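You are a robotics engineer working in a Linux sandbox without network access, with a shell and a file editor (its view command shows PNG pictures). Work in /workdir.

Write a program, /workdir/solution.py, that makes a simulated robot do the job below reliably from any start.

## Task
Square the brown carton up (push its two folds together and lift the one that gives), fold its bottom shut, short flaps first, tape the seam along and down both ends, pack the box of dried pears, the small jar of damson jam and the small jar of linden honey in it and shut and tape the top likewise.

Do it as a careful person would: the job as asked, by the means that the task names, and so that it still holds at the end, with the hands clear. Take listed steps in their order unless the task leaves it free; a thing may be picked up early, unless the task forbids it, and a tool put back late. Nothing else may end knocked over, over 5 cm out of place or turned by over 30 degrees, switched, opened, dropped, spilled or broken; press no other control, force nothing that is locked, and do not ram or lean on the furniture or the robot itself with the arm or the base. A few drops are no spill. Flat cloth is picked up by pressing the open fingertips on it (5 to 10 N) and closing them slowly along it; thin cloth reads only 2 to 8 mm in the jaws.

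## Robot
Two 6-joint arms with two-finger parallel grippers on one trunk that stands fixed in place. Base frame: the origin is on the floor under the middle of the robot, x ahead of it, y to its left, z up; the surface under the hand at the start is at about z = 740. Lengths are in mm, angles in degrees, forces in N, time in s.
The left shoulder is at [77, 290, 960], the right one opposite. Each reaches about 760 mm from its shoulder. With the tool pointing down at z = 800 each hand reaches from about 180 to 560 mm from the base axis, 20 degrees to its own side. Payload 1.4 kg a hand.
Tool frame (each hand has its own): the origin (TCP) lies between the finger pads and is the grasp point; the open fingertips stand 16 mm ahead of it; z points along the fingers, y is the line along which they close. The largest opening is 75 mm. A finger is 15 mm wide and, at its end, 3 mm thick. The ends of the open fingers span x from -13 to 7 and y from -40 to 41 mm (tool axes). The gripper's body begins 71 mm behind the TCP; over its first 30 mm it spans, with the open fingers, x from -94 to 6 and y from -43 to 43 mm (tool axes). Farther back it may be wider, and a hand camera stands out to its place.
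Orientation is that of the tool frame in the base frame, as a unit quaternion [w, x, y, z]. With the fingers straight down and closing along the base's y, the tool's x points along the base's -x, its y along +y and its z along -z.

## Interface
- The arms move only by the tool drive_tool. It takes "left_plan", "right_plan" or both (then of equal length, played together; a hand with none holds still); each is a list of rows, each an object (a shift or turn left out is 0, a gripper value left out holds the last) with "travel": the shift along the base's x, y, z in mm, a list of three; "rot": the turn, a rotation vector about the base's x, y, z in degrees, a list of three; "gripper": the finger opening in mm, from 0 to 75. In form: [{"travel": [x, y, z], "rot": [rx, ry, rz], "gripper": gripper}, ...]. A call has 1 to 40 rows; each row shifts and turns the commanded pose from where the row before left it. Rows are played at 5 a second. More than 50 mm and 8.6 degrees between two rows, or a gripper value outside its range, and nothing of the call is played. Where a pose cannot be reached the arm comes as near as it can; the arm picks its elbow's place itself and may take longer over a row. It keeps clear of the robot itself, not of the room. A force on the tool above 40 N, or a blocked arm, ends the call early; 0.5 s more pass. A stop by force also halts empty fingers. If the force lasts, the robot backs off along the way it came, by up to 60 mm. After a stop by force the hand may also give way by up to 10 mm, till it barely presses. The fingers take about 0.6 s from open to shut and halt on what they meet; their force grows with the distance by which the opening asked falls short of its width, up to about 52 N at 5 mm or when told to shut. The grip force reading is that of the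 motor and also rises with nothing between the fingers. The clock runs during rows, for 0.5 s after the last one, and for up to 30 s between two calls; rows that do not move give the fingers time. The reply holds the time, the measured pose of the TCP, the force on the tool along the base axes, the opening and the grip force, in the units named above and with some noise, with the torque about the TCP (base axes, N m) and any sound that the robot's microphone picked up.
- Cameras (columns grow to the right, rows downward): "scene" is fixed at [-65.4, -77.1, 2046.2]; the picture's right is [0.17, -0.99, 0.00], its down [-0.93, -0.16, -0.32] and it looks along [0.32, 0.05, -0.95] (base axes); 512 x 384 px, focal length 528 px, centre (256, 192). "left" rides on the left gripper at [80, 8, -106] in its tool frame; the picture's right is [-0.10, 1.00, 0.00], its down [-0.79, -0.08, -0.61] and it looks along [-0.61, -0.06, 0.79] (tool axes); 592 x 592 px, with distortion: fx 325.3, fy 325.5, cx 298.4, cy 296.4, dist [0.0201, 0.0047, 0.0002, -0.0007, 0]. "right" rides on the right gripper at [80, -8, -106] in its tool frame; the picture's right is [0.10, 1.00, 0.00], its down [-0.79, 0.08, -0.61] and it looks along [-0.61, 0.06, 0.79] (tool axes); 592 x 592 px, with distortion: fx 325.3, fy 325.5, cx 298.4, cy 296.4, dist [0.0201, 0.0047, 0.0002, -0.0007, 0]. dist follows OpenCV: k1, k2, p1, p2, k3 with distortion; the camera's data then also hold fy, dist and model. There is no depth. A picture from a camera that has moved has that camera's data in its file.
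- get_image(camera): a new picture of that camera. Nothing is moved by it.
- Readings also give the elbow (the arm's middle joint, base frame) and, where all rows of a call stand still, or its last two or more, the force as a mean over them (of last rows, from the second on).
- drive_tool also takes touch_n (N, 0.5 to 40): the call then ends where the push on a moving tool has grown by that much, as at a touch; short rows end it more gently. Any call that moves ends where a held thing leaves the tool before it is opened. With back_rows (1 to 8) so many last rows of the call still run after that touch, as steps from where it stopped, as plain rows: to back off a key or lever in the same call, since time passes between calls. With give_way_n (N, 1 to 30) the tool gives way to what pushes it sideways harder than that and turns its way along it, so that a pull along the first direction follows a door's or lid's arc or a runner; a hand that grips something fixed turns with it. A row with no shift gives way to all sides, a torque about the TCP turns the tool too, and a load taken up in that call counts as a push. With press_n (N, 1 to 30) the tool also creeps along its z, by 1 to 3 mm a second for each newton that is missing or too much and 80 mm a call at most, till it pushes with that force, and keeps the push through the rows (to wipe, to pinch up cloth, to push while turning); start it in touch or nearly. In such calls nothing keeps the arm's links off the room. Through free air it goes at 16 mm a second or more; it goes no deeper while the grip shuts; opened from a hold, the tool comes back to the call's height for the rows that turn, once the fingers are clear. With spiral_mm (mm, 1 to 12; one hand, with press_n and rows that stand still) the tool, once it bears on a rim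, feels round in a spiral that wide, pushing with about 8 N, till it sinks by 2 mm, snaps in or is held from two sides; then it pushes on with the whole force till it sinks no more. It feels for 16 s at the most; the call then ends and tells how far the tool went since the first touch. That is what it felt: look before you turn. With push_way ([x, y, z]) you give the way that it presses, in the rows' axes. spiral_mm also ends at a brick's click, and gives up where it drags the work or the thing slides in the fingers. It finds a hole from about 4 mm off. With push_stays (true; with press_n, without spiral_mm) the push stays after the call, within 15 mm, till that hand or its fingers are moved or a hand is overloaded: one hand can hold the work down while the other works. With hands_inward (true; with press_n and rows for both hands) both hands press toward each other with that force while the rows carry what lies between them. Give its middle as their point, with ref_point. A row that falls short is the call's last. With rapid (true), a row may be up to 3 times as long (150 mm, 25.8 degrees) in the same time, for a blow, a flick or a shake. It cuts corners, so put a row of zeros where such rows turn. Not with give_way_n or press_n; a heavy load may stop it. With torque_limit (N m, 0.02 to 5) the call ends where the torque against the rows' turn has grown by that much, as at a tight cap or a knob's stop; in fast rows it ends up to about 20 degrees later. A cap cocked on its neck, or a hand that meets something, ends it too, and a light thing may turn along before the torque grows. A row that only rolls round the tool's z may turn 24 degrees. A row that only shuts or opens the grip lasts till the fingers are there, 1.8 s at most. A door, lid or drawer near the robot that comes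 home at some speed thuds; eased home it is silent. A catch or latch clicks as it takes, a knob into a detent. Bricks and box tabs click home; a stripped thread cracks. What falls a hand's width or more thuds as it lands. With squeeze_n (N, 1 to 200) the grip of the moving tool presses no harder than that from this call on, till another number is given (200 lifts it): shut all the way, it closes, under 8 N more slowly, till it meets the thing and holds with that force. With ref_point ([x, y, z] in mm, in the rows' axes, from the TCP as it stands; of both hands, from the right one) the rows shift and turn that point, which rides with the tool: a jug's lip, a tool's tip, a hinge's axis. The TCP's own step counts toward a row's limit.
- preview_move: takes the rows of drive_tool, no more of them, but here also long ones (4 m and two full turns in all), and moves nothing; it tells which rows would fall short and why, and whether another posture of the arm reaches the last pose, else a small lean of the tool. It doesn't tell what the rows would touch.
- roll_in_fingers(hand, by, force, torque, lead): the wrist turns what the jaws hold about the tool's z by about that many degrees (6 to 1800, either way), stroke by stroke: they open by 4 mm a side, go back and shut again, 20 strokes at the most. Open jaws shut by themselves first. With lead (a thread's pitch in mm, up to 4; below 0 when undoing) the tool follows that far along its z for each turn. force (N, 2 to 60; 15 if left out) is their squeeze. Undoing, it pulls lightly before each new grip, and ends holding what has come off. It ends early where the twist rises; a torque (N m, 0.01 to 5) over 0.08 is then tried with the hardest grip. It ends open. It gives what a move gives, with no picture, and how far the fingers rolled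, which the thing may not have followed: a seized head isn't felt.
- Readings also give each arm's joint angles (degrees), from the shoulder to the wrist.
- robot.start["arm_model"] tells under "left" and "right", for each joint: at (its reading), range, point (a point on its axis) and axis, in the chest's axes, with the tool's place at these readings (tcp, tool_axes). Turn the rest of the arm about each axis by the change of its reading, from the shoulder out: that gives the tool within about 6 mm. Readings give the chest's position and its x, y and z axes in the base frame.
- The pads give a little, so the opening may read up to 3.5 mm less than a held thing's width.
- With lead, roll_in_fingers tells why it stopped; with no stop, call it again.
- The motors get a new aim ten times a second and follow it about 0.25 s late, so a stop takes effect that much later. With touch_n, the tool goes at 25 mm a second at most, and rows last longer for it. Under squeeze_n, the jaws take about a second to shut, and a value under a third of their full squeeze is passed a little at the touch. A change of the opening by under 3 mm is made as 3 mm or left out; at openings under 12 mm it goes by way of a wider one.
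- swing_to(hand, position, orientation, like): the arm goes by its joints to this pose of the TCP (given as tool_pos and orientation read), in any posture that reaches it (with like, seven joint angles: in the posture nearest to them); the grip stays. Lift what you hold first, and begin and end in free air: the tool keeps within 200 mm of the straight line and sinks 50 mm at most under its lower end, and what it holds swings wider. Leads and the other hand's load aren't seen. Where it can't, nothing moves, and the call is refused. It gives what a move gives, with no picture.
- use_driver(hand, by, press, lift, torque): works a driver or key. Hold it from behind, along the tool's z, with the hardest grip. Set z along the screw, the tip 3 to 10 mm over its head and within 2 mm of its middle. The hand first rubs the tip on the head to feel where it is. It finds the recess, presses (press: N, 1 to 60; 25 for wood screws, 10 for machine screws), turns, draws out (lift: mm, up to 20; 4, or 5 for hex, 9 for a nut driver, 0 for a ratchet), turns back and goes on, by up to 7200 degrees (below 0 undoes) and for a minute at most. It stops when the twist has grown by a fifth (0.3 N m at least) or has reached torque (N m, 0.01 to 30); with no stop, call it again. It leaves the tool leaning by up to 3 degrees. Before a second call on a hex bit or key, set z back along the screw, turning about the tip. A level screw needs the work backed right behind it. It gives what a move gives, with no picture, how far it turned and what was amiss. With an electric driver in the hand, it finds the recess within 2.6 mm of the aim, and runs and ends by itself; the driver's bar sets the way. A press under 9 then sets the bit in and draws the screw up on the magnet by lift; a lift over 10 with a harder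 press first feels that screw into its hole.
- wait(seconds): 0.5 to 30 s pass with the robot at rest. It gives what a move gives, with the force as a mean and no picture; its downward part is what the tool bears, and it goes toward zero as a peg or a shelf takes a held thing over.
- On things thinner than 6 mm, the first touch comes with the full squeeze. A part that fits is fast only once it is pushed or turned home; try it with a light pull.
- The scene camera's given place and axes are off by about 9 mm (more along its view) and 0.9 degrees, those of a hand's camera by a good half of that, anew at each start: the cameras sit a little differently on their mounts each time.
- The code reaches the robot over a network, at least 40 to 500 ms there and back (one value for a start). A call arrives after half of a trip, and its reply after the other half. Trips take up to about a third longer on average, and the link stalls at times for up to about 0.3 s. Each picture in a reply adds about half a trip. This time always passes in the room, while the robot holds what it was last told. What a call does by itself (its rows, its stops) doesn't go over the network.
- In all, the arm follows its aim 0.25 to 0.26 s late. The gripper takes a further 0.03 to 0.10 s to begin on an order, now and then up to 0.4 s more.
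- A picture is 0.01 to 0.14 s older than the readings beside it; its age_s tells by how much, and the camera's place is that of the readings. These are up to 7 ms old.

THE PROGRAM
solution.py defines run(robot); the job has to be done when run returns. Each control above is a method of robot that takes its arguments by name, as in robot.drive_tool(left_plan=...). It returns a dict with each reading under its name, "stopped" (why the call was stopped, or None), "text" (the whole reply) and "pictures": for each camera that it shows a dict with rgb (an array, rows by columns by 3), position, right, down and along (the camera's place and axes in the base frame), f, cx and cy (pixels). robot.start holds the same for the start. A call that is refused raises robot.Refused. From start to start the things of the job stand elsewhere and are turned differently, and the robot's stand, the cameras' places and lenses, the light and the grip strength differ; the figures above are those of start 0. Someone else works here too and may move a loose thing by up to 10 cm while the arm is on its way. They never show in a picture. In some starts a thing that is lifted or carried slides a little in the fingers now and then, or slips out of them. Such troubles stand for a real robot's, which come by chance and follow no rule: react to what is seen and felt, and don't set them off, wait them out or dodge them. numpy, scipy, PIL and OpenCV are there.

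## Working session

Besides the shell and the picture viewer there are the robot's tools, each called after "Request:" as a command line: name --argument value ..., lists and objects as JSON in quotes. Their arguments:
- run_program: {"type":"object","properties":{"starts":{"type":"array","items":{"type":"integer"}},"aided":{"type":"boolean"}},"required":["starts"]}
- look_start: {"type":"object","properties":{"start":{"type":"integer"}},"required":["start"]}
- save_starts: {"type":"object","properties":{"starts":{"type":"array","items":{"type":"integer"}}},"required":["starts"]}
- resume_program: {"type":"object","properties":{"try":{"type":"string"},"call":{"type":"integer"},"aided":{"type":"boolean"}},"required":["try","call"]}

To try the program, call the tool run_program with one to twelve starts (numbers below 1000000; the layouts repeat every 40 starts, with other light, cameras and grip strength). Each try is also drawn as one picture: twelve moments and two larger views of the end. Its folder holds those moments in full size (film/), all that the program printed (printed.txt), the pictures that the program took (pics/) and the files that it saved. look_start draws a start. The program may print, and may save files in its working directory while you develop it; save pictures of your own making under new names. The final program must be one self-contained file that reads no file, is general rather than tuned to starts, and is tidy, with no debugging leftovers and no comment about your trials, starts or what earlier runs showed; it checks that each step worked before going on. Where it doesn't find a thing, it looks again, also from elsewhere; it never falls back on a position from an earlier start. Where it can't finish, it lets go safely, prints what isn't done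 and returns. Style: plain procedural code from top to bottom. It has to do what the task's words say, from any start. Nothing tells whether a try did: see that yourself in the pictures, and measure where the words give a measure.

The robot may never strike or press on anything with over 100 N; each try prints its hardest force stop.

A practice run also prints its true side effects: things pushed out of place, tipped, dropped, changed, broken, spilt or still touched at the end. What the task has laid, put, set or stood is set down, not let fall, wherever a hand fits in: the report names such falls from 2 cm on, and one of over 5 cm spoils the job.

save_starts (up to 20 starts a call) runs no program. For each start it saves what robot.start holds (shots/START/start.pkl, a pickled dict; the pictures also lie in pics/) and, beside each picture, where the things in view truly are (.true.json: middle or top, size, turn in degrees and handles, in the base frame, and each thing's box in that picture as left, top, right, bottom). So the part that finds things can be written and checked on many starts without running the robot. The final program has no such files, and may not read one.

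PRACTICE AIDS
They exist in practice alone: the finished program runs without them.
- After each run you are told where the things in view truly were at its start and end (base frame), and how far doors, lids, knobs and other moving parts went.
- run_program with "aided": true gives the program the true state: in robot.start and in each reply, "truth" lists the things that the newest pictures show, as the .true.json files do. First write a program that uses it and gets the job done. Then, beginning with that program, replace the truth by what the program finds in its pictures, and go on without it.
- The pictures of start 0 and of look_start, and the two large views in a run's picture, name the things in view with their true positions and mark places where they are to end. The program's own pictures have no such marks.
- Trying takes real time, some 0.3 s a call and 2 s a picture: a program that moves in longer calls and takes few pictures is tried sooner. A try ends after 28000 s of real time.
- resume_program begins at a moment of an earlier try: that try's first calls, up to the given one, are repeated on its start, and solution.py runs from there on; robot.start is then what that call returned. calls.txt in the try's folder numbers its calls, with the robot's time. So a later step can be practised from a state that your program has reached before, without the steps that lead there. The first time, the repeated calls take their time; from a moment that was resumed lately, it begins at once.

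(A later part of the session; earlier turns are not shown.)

```bash
cd /workdir; ls; wc -l dev/*.py
```

```text
__pycache__
dev
dev_bak075
dev_bak079
dev_bak080
dev_bak089
fm.sh
lg.py
mk.sh
o.sh
oo.sh
pics
runs
shots
solution.py
ss.sh
start0
sv.sh
tmp
tp.sh
zv.sh
   340 dev/a.py
   115 dev/b.py
   345 dev/c.py
   462 dev/d.py
   106 dev/dbg.py
    33 dev/dry.py
   257 dev/e.py
   229 dev/f.py
    83 dev/g.py
    40 dev/geo.py
    70 dev/h.py
    64 dev/kin.py
   143 dev/move.py
    26 dev/x.py
    25 dev/x0.py
     5 dev/x1.py
    17 dev/x2.py
    16 dev/x_sq.py
  2376 total
```

```bash
cd /workdir; cat dev/a.py
```

```text
"""Square up a flat carton, shut and tape its bottom, pack three things in it, shut and tape its top."""
import itertools
import re

import cv2
import numpy as np
from scipy.optimize import least_squares, minimize
from scipy.spatial.distance import cdist
from scipy.spatial.transform import Rotation

X, Y, UP = np.eye(3)
TABLE = 740.0
SIDE = {"left": 1.0, "right": -1.0}
TIP = 16 * UP                                        # the fingertips, in tool axes
JOINT_LOW = np.array([-148.0, -88, 33, -88, 2, -118])
JOINT_HIGH = np.array([173.0, 118, 175, 88, 178, 118])
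LAG = np.array([0.36, 0.5, 0.5, 0.87, 0.82, 0.78])   # degrees by which friction holds an unloaded motor back
PLAY = np.array([0.19, 0.03, 0, 0.03, 0.1, 0.09])    # degrees by which a joint trails its motor
SOFT = np.array([0.72, 0.72, 0.72, 5.7, 5.7, 5.7])   # degrees that a motor gives for each N m
SAG = np.array([0.05, 0.05, 0.05, 0.38, 0.54, 0.3])  # degrees that a joint bends behind its motor for each N m
ARM = {hand: {"zero": np.zeros(6), "shift": np.zeros(3), "mount": np.zeros(6), "bias": np.zeros(6),
              "way": np.zeros(6), "load": (0, np.zeros(3)), "adrift": False} for hand in SIDE}


class Trouble(Exception):
    """A step did not work."""


# ---------------------------------------------------------------- geometry

def vec(*values):
    return np.array(values, float)


def length(v):
    return float(np.linalg.norm(v))


def unit(v):
    return np.asarray(v, float) / length(v)


def wrap(angle, period=360):
    return (angle + period / 2) % period - period / 2


def bearing(v):
    return float(np.degrees(np.arctan2(v[1], v[0])))


def twist(degrees):
    """The rotation matrix of a rotation vector."""
    return cv2.Rodrigues(np.radians(degrees))[0]


def turn(axis, degrees):
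    return twist(unit(axis) * degrees)


def turn_between(start, end):
    return Rotation.from_matrix(end @ start.T).as_rotvec(degrees=True)


def tool(heading, dip, roll=0):
    """Tool axes whose fingers point along a heading and dip below the level; without roll the camera is below."""
    return turn(UP, heading) @ turn(Y, dip) @ turn(X, roll) @ turn(Y, 90)


def frame(z, x):
    """Tool axes with z as given and x as near as possible to the given x."""
    z = unit(z)
    x = unit(x - z * (x @ z))
    return np.column_stack([x, np.cross(z, x), z])


def block(xs, ys, zs):
    return np.array(list(itertools.product(xs, ys, zs)), float)


def drum(radius, low, high):
    return np.array([(radius * np.cos(a), radius * np.sin(a), z) for a in np.arange(20) * np.pi / 10 for z in (low, high)])


# ---------------------------------------------------------------- the arms

FINGER = [np.vstack([block((-7, 7), (0, 3), (16,)), block((-55, 7), (0, 16), (-35,))]),
          np.vstack([block((-55, 7), (0, 16), (-35,)), block((-95, 7), (0, 30), (-60, -50))])]
BODY = block((-94, 6), (-43, 43), (-85, -60))
MOTOR = drum(34, -200, -85) - 44 * X
BOOM = np.vstack([block((0,), (-10, 10), (-130, -115)), block((70, 100), (-22, 22), (-127, -97))])


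def placed(solids, p, R):
    return [solid @ R.T + p for solid in solids]


def gripper_solids(opening):
    return [(part + opening / 2 * Y) * vec(1, side, 1) for part in FINGER for side in (1, -1)] + [BODY]


HAND = np.unique(np.vstack([(solid[:, None] + solid).reshape(-1, 3) / 2 for solid in gripper_solids(50) + [BOOM]] + [MOTOR]), axis=0)


def joints_for(hand, p, R):
    """Joint angles for a tool pose; the elbow's falls below its range where the pose is too far."""
    s = SIDE[hand]
    w = p - R @ vec(44, 0, 166.25) - vec(60, 300 * s, 960)
    local = turn(UP, -bearing(w)) @ R
    yaw = np.degrees(np.arcsin(np.clip(local[1, 2], -1, 1)))
    pitch = np.arctan2(-local[2, 2], local[0, 2])
    r = np.hypot(w[0], w[1]) - 20 - 74 * np.cos(pitch)
    h = w[2] + 74 * np.sin(pitch)
    d = np.hypot(r, h)
    elbow = np.arccos(np.clip((d * d - 264 ** 2 - 252.24 ** 2) / (2 * 264 * 252.24), -1, 1))
    q2 = 90 - np.degrees(np.arctan2(h, r) + np.arctan2(252.24 * np.sin(elbow), 264 + 252.24 * np.cos(elbow)))
    q3 = np.degrees(elbow) + 13.76
    y = turn(UP, -yaw) @ turn(Y, -np.degrees(pitch)) @ local[:, 1]
    return vec(-s * bearing(w), q2, q3 - max(0.0, d - 516.24), np.degrees(pitch) - q2 - q3 + 90, 90 + s * yaw,
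               -s * bearing(y[1:]))


def links(hand, q):
    """At these joint angles: a point on each joint's axis and the TCP, the joints' axes, the tool's axes."""
    s = SIDE[hand]
    base = turn(UP, -s * q[0])
    upper = base @ turn(Y, q[1])
    fore = upper @ turn(Y, q[2] - 90)
    wrist = fore @ turn(Y, q[3])
    R = wrist @ tool(s * (q[4] - 90), 0, -s * q[5])
    points = np.cumsum([vec(60, 300 * s, 960), 20 * base @ X, 264 * upper @ UP, fore @ vec(245, 0, 60), 74 * wrist @ X,
                        60 * R @ UP, R @ vec(44, 0, 106.25)], axis=0)
    return points, np.array([-s * UP, base @ Y, base @ Y, base @ Y, s * wrist @ UP, -s * R @ UP]), R


def pose_for(hand, q):
    points, _, R = links(hand, q)
    return points[-1], R


def give(hand, q, w=None):
    """Under weight, load and push: how far each joint lies off its motor, each motor off its command, and its lag."""
    points, axes, R = links(hand, q)
    weight, middle = ARM[hand]["load"]

    def torque(point, force):
        return np.cross(axes, point - points[:6]) @ force / 1000

    own = sum(torque((points[i] + points[i + 1]) / 2, -n * UP) * (np.arange(6) <= i)
              for i, n in enumerate((0, 13, 9, 6, 4, 5)))
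    outer = torque(points[-1] + R @ middle, -weight * UP)
    if w:
        outer = outer + torque(points[-1] + R @ w["spot"], -w["push"])
    slack = vec(0, 0.29, 0, 0, 0, 0) * np.tanh(own + outer)
    return ARM[hand]["zero"] + SAG * (own + outer) + slack, SOFT * outer + 0.03 * own, LAG + 0.09 * np.abs(own + outer)


def true_pose(hand, q):
    p, R = pose_for(hand, q)
    return p + ARM[hand]["shift"], R


def joints(hand, w):
    return joints_for(hand, w["p"] - ARM[hand]["shift"], w["R"])


def margin(hand, *waypoints):
    """How many degrees the joints stay within their ranges; 2 mm between hand and trunk count as a degree."""
    q = np.array([joints(hand, w) for w in waypoints]) - ARM[hand]["zero"]
    x, y, z = np.vstack([HAND @ w["R"].T + w["p"] for w in waypoints]).T
    chest = np.hypot((x - 155).clip(0), (np.abs(z - 867) - 28).clip(0)).min() - 14
    shoulder = np.sqrt((x - 60) ** 2 + (np.abs(y) - 300) ** 2 + (z - 990).clip(0) ** 2).min() - 70
    return min((q - JOINT_LOW).min(), (JOINT_HIGH - q).min(), chest / 2, shoulder / 2)


def note(reply):
    """Take in the readings of a reply."""
    for hand, arm in ARM.items():
        read = Rotation.from_quat(np.roll(reply[hand + "_orientation"], -1)).as_matrix()
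        arm["read"] = (vec(*reply[hand + "_tool_pos"]), read)
        arm["motors"] = np.delete(vec(*reply[hand + "_joint angles"]), 2)
        arm["q"] = arm["motors"] + give(hand, arm["motors"], arm.get("goal"))[0] - PLAY * arm["way"]
        arm["p"], arm["R"] = true_pose(hand, arm["q"])
        arm["gap"] = reply[hand + "_opening"]
        arm["force"] = vec(*reply[hand + "_wrist_force"])


def where(hand, spot=TIP):
    return ARM[hand]["p"] + ARM[hand]["R"] @ spot


def anchor(robot, hand):
    """Make the pose from which the robot counts its rows the one that is reckoned with here; a stop leaves it unknown."""
    arm = ARM[hand]
    try:
        reply = robot.swing_to(hand=hand, position=arm["aim"][0].tolist(), like=np.insert(arm["motors"], 2, 0).tolist(),
                               orientation=np.roll(Rotation.from_matrix(arm["aim"][1]).as_quat(), 1).tolist())
        note(reply)
        arm["adrift"] = bool(reply["stopped"])
    except robot.Refused:
        arm["adrift"] = True


def off_goal(hand):
    """How far the hand's working point is from where it was last sent."""
    goal = ARM[hand]["goal"]
    return where(hand, goal["spot"]) - goal["p"] - goal["R"] @ goal["spot"]


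def start_afresh(robot, hand):
    """Go on from where the hand is, without any push."""
    arm = ARM[hand]
    arm.update(aim=arm["read"], goal=at(where(hand), arm["R"]), way=np.zeros(6))
    anchor(robot, hand)


def at(point, R, grip=None, push=(0, 0, 0), spot=TIP):
    """A waypoint: the tool's point `spot` is at `point` and exerts the force `push`."""
    spot = np.asarray(spot, float)
    return {"p": point - R @ spot, "R": R, "grip": grip, "push": np.asarray(push, float), "spot": spot}


def moved(w, shift=(0, 0, 0), grip=None, push=(0, 0, 0)):
    return dict(w, p=w["p"] + shift, grip=grip, push=np.asarray(push, float))


def between(a, b, t):
    spot = b["spot"]
    return at((1 - t) * (a["p"] + a["R"] @ spot) + t * (b["p"] + b["R"] @ spot),
              twist(t * turn_between(a["R"], b["R"])) @ a["R"], b["grip"], (1 - t) * a["push"] + t * b["push"], spot)


def swing(hand, w, start=None):
    """Waypoints that lead to w with all joints turning evenly."""
    a, b = joints(hand, start or ARM[hand]["goal"]), joints(hand, w)
    n = int(np.abs(b - a).max() / 15) + 1
    return [at(*true_pose(hand, a + (b - a) * i / n), w["grip"], spot=(0, 0, 0)) for i in range(1, n)] + [w]


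def play(robot, aims):
    """Drive through the commands (place, axes, opening) of one or both hands; gives the replies' text."""
    done, count, text = 0, len(next(iter(aims.values()))), ""
    while done < count:
        plans, sources = {hand: [] for hand in aims}, []
        while done < count:
            shifts = {hand: aims[hand][done][0] - ARM[hand]["aim"][0] for hand in aims}
            turns = {hand: turn_between(ARM[hand]["aim"][1], aims[hand][done][1]) for hand in aims}
            n = 1 + int(max(max(length(shifts[hand]) / 49, length(turns[hand]) / 8.5) for hand in aims))
            if len(sources) + n > 40:
                break
            for hand in aims:
                p, R, opening = aims[hand][done]
                row = {"travel": (shifts[hand] / n).tolist(), "rot": (turns[hand] / n).tolist()}
                plans[hand] += [row if opening is None else dict(row, gripper=float(opening))] * n
                ARM[hand]["aim"] = (p, R)
            sources += [done] * n
            done += 1
        reply = robot.drive_tool(**{hand + "_plan": rows for hand, rows in plans.items()})
        note(reply)
        text += reply["text"]
        stop = reply["stopped"] or "".join(line for line in reply["text"].splitlines() if "out of reach" in line)
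        if stop:
            let_go = re.search(r"row (\d+).*left the tool", stop)
            nearly = "meet" not in stop and re.search(r"row (\d+): .*short by \d\.\d mm and \d\.\d deg", stop)
            for hand in ARM:
                ARM[hand]["adrift"] = True
            for hand in aims:
                start_afresh(robot, hand)
            if not (let_go or nearly) or any(ARM[hand]["load"][0] and ARM[hand]["gap"] < 12 for hand in aims):
                raise Trouble("a move was stopped (%s)" % stop)
            done = sources[min(int((let_go or nearly).group(1)), len(sources)) - 1] + bool(nearly)
    return text


def command(hand, q, w, way):
    """The pose to ask for so that the soft joints, turning this way, come to q."""
    bend, yielding, lag = give(hand, q, w)
    led = q - bend - yielding + (lag + PLAY) * way + ARM[hand]["bias"]
    return pose_for(hand, np.clip(led, JOINT_LOW + vec(1, 1, -12, 1, 1, 1), JOINT_HIGH - 1)) + (w["grip"],)


def rows_for(a, b, speed, spin):
    """How many rows a step takes; one that ends in a first touch is slow."""
    if b["push"].any() and not a["push"].any():
        speed = min(speed, 28)
    seconds = max(length(b["p"] - a["p"]) / speed, length(turn_between(a["R"], b["R"])) / spin)
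    return int(5 * seconds + length(b["push"] - a["push"]) / 2.5 + 0.999) or 1


def go(robot, left=None, right=None, speed=150, spin=35, exact=False):
    """Play the waypoints of one or both hands. With `exact`, in free air, take out the error at the end."""
    paths = {hand: [w] if isinstance(w, dict) else list(w) for hand, w in (("left", left), ("right", right)) if w}
    count = max(len(path) for path in paths.values()) + (2 if exact else 0)
    paths = {hand: [ARM[hand]["goal"]] + path + path[-1:] * (count - len(path)) for hand, path in paths.items()}
    aims, ways = {hand: [] for hand in paths}, {hand: ARM[hand]["way"] for hand in paths}
    last = {hand: joints(hand, path[0]) for hand, path in paths.items()}
    for k in range(count):
        n = max(rows_for(*path[k:k + 2], speed, spin) for path in paths.values())
        for (hand, path), i in itertools.product(paths.items(), range(n)):
            w = between(path[k], path[k + 1], (i + 1) / n)
            q = joints(hand, w)
            if margin(hand, w) < -5:
                raise Trouble("the %s hand cannot reach %s" % (hand, w["p"].round()))
            ways[hand] = np.clip(ways[hand] + (q - last[hand]) / 0.15, -1, 1)
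            aims[hand].append(command(hand, q, w, ways[hand]))
            last[hand] = q
    state = {hand: {"goal": dict(path[-1], grip=None), "way": ways[hand]} for hand, path in paths.items()}
    for hand in paths:
        ARM[hand].update(state[hand])
    text = play(robot, aims)
    for hand in paths:
        ARM[hand].update(state[hand])
    if exact:
        settle(robot, last)
    return text


def settle(robot, goals):
    """Lead on the joints that stopped short of their goals, and lead back those that ran past them."""
    for _ in range(3):
        aims = {}
        for hand, q in goals.items():
            arm = ARM[hand]
            goal, short = arm["goal"], np.clip(q - arm["q"], -1.5, 1.5)
            if length(off_goal(hand)) > 2.5:
                back = (short * arm["way"] <= 0) & (np.abs(short) > 0.2)
                arm["way"] = np.where(back, 0.5 * np.sign(short), arm["way"])
                arm["bias"] = np.clip(arm["bias"] + np.where(back, 0.4, 0.7) * short, -1.5, 1.5)
                aims[hand] = [command(hand, q, goal, arm["way"])] * 3
        if aims:
            play(robot, aims)


def grip(robot, hand, opening, squeeze=200):
    """Move the fingers alone; gives the opening that they come to."""
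    note(robot.drive_tool(**{hand + "_plan": [{"gripper": float(opening)}] * 4}, squeeze_n=squeeze))
    return ARM[hand]["gap"]


def pause(robot, seconds):
    note(robot.wait(seconds=seconds))
```

```bash
cd /workdir; cat dev/f.py
```

```text
# ---------------------------------------------------------------- taping

ROLLER = vec(141.5, -50.5, 29)                       # the gun's roller, in the axes of the lying gun


def gun_grasps(pose, way, places, tilts):
    """Grasps of the gun's handle with the hand's camera behind it (-1), or over its nose as needed for taping (1).

    On an overturned gun, the broad side of the fingers keeps behind the side plate."""
    nose = turn(UP, pose[2]) @ X
    return [grasp_at(pose, vec(along, -18 * ROOM["face"], 7), frame(nose * np.tan(np.radians(tilt)) - UP, way * nose), TIP)
            for along in places for tilt in tilts if max(way, ROOM["face"]) > 0 or along < tilt - 105]


def gun_stand():
    """Where the gun lies between its uses, turned so that the right hand can take it for taping."""
    return vec(ROOM["work"] + 10, -450, 54)


def gun_on_end():
    return rolling(vec(ROOM["work"] + 25, -420, -68), 0, 0, 48, 100)


def hold_gun(foot, axes):
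    """Note where the gun's foot and axes are in those of the right hand."""
    ROOM["held"], ARM["right"]["load"] = (foot, axes), (3.8, foot + axes @ vec(10, 0, 29))


def lay_gun(robot, goal):
    go(robot, right=holding_gun(goal, 16), speed=70, exact=True)
    go(robot, right=holding_gun(goal, -1), speed=25)
    let_go(robot, "right", 55)
    ROOM["gun"] = goal


def carry_gun(robot, goal):
    """Carry the held gun close over the table, as far toward a pose as the arm allows, and lay it down."""
    start, angle = ROOM["gun"], wrap(goal[2] - ROOM["gun"][2])
    courses = [np.linspace(start, (*(start + share * (goal - start))[:2], start[2] + part * whole), 9) + np.outer((0, 2, 3, 3, 3, 3, 3, 2, 0), bow * X)
               for share in (1, 0.6, 0.3) for part in (1, 0.6, 0.3, 0) for whole in (angle, angle - np.copysign(360, angle))
               for bow in (0, 6, 12) if abs(whole) < 250]
    course = max(courses, key=lambda poses: min(2, margin("right", *[holding_gun(p, 18) for p in poses])))
    go(robot, right=[holding_gun(p, 18) for p in course], speed=70, spin=25)
    lay_gun(robot, course[-1])


def hook_gun(robot):
    """Draw the gun's handle nearer with a fingertip behind it."""
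    pose, ahead = ROOM["gun"], unit(outward("right", ROOM["gun"]))
    across = turn(UP, pose[2]) @ Y
    behind, handle = np.copysign(1, across @ ahead) * across, spot_of(pose, (-70, -18 * ROOM["face"], 15))

    def options():
        for dip, roll in itertools.product(range(83, 40, -7), (0, 90 * np.sign(-across @ ahead))):
            start, end = handle + (32 + 30 * (behind @ ahead) / np.tan(np.radians(dip))) * behind, handle - 85 * unit(behind + 0.7 * ahead)
            yield [at(point, tool(bearing(ahead), dip, roll), 0) for point in (start + 50 * UP, start, end, end + 12 * behind + 60 * UP)]

    follow_paths(robot, {"right": first_fit("right", options(), 3)}, ROOM["clear"])
    ROOM["gun"] = pose - 30 * ahead


def flip_gun(robot):
    """Turn the overturned gun over its nose: it pivots in slack fingers while it leans on the table, and is held fast between."""
    def tipped(angle, lean, lift):
        cos, sin = np.cos(np.radians(angle)), np.sin(np.radians(angle))
        place = pose - np.interp(angle, (48, 132), (0, 38)) * UP
        W = turn(UP, place[2]) @ turn(X, np.interp(angle, (48, 90, 132), (0, 25, 0)))
        height = 29 * abs(cos) + 12 * sin - (W @ turn(Y, angle) @ (ROLLER * (1, ROOM["face"], 1) - handle))[2] + lift
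        return at(spot_of(place, handle * (cos, 1, 0) + height * UP), W @ turn(Y, 21 - lean) @ axes.T, spot=foot + axes @ handle)

    if not pick(robot, "gun", lambda place: gun_grasps(place, -1, (-102,), (21,))):
        raise Trouble("the overturned tape gun is out of reach")
    pose, (foot, axes), handle = ROOM["gun"], ROOM["held"], vec(-110, -18 * ROOM["face"], 29)
    for weight, squeeze, steps in ((2, 6, ((0, 21, 0), (48, 33, 0))), (3.8, 200, ((48, 33, 14), (132, -51, 14))), (2, 6, ((132, -51, 0), (180, -15, 0)))):
        ARM["right"]["load"] = (weight, TIP)
        grip(robot, "right", 0, squeeze)
        go(robot, right=[tipped(*step) for step in np.linspace(*steps, 7)], speed=70, spin=25)
        dbg('tipped')
    let_go(robot, "right", 55)
    ROOM["gun"] = pose + 142 * UP


def move_gun(robot, goal):
    """Bring the lying gun to a pose, the right way up."""
    def grasps(pose):
        return sorted(gun_grasps(pose, -1, (-60, -80, -100), around(15, -15, 45, 6)) + gun_grasps(pose, 1, (-52, -80), around(1, -23, 13, 6)),
                      key=lambda w: -min(4, margin("right", carried(w, pose, aim), carried(w, pose, aim, 18))) // 4)

    if ROOM.pop("taken", None) == "gun":
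        ROOM["fell"] = True
        seek(robot, "gun")
    for _ in range(9):
        aim = goal if ROOM["face"] > 0 else vec(400, -458, -99)
        if length((ROOM["gun"] - aim)[:2]) < 22 and abs(wrap(ROOM["gun"][2] - aim[2])) < 7:
            if ROOM["face"] > 0:
                ROOM["fell"] = False
                return
            flip_gun(robot)
        elif pick(robot, "gun", grasps):
            carry_gun(robot, aim)
        else:
            hook_gun(robot)
        seek(robot, "gun")
    raise Trouble("the tape gun could not be brought to its place")


def raise_gun(robot, pose):
    """Take the gun for taping, turn it nose down close over the table, and lift it beside the carton."""
    if not pick(robot, "gun", lambda place: gun_grasps(place, 1, (-52,), (1, 6, -4, 11))):
        raise Trouble("the tape gun is out of reach")
    check_gun(robot)
    go(robot, right=holding_gun(ROOM["gun"], 30), speed=60)
    go(robot, right=swing("right", gun_on_end()), speed=120)
    check_gun(robot)
    go(robot, right=gun_ready(pose), speed=90)


def rolling(pose, hinge, along, height, pitch, forward=0, down=0, aside=0):
    """The gun's roller at a place along the seam and above the flaps' folds, its nose pitched down."""
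    W, (foot, axes) = turn(UP, pose[2]), ROOM["held"]
    return at(spot_of(pose, (along, aside, hinge + height)), W @ turn(Y, pitch) @ turn(X, 90) @ axes.T, None,
              W @ vec(forward, 0, -down), foot + axes @ ROLLER)


def shift_roller(error):
    """Note that the roller lies this far from where it was reckoned to be, as the gun has turned or slid in the fingers."""
    foot, axes = ROOM["held"]
    reckoned = foot + axes @ ROLLER
    found = reckoned + ARM["right"]["R"].T @ error
    axes = twist(np.degrees(np.cross(unit(reckoned), unit(found)))) @ axes
    ROOM["held"] = (found - axes @ ROLLER, axes)


def aim_roller(robot, pose, hinge):
    """Hold the roller beyond the seam's far end, where the left camera sees how far off the seam it is."""
    before = take(robot, "left")
    for _ in range(3):
        hover = rolling(pose, hinge, 130, 36, 100)
        go(robot, right=[hover] * 3, speed=80)
        error = find_roller(before, take(robot, "left"), where("right", hover["spot"]), turn(UP, pose[2]))
        dbg('aim',error if error is None else turn(UP,-pose[2])@error)
        if error is None:
            return
        shift_roller(error)
        if length(error) < 12:
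            return


def tape_seam(robot, pose, hinge):
    """With the left hand holding the flaps shut, roll tape up the far end and along the seam past its middle.

    Gives how often the tape was heard to unreel on the end wall."""
    def on_flaps(along, height, opening=None, down=0):
        return at(spot_of(pose, (along, 0, hinge + height)), tool(pose[2], 54), opening, -down * UP)

    def roll(*steps):
        return both(robot, *[against("left", rolling(pose, hinge, *step)) for step in steps], speed=40, spin=20).count("rip")

    travel(robot, TABLE + hinge + 80, left=on_flaps(-35, 62, 66))
    go(robot, left=[on_flaps(-35, *step) for step in ((36, 66), (20, 60, 6), (8, 55, 10), (8, 55, 16))], speed=40)
    dbg('held')
    if where("left")[2] > TABLE + hinge + 20:
        raise Trouble("the flaps do not lie flat")
    aim_roller(robot, pose, hinge)
    go(robot, right=[rolling(pose, hinge, *step) for step in ((150, 20, 102), (150, -30, 104), (134, -46, 108))], speed=80, exact=True)
    rips, seam = 0, turn(UP, pose[2]) @ X
    for force, aside in ((5, 0), (6.5, -8), (8, 8)):
        if rips < 2:
            rips += roll(*[(along, -46, 108, -push, 0, aside) for along, push in ((122, 0), (116, 2), (116, force))])
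            shift_roller(seam * np.clip((spot_of(pose, 116 * X) - where("right", ARM["right"]["goal"]["spot"])) @ seam, -20, 20))
            dbg('end',rips,gunerr(pose,hinge))
            rips += roll((116, -8, 108, -force, 0, aside), (120, -8, 108, 0, 0, aside))
    roll((122, 12, 106), (108, 24, 102), (94, 24, 98), (92, 16, 98, 0, 2), (92, 16, 98, 0, 5))
    dbg('top',rips,gunerr(pose,hinge))
    roll((24, 16, 98, -1, 5))
    go(robot, left=[on_flaps(-35, 8), on_flaps(-35, 18), on_flaps(-76, 18), on_flaps(-76, 8, 55, 8)], speed=60)
    roll((-22, 16, 98, -1, 5))
    dbg('seam',gunerr(pose,hinge))
    go(robot, right=[rolling(pose, hinge, *step) for step in ((-20, 45, 100), (110, 45, 100, 0, 0, -40))] + [gun_ready(pose)], speed=90)
    go(robot, left=[on_flaps(-76, 8), raised("left", on_flaps(-76, 60), 0)], speed=60)
    return rips


def lower_gun(robot):
    check_gun(robot)
    go(robot, right=gun_on_end(), speed=90)
    go(robot, right=swing("right", holding_gun(gun_stand(), 30)), speed=120)
    lay_gun(robot, gun_stand())


def check_gun(robot):
    """See how the gun sits in the fingers."""
    seen = find_held_gun(take(robot, "right"), ROOM["held"])
    if seen is None or ARM["right"]["gap"] < 15:
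        raise Trouble("the tape gun slipped from the fingers")
    hold_gun(*seen)
    dbg('gun',seen[0]+seen[1]@ROLLER,gunerr())


def holding_gun(pose, lift):
    """The waypoint at which the held gun lies level above a pose."""
    return at(spot_of(pose, lift * UP), turn(UP, pose[2]) @ ROOM["held"][1].T, spot=ROOM["held"][0])


def tape(robot, upright, second):
    """Tape one half of the seam that is on top and down its end; for the second half, turn the carton round first."""
    hinge, ROOM["clear"] = HINGE[upright], TABLE + HINGE[upright] + 70
    move_gun(robot, gun_stand())
    pose = turn_carton(robot, upright, work_pose()) if second else look_standing(robot, upright, FOLDED)
    raise_gun(robot, pose)
    ROOM["rips", upright, second] = ROOM.get(("rips", upright, second), 0) + tape_seam(robot, pose, hinge)
    lower_gun(robot)
    pose = look_standing(robot, upright, SHUT)
    top, wanted = (hinge + BOARD) * UP, np.arange(8) >= (0 if second else 4)
    seen = tape_seen(ROOM["views"], pose, top, Y)
    if not seen[wanted].all():
        seen |= tape_seen(look(robot, spot_of(pose, top), 400, 42, aside=15, height=TABLE + hinge + 60), pose, top, Y)
    dbg('taped',seen.astype(int))
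    if not seen[wanted].all() or not ROOM["rips", upright, second]:
        raise Trouble("the tape did not stick all along")
    if not second:
        ROOM["carton"] = pose + (0, 0, 180)


def gun_ready(pose):
    """The gun held nose down beside the carton's far end."""
    return rolling(pose, HINGE[False], 150, 10, 100, aside=-110)
```

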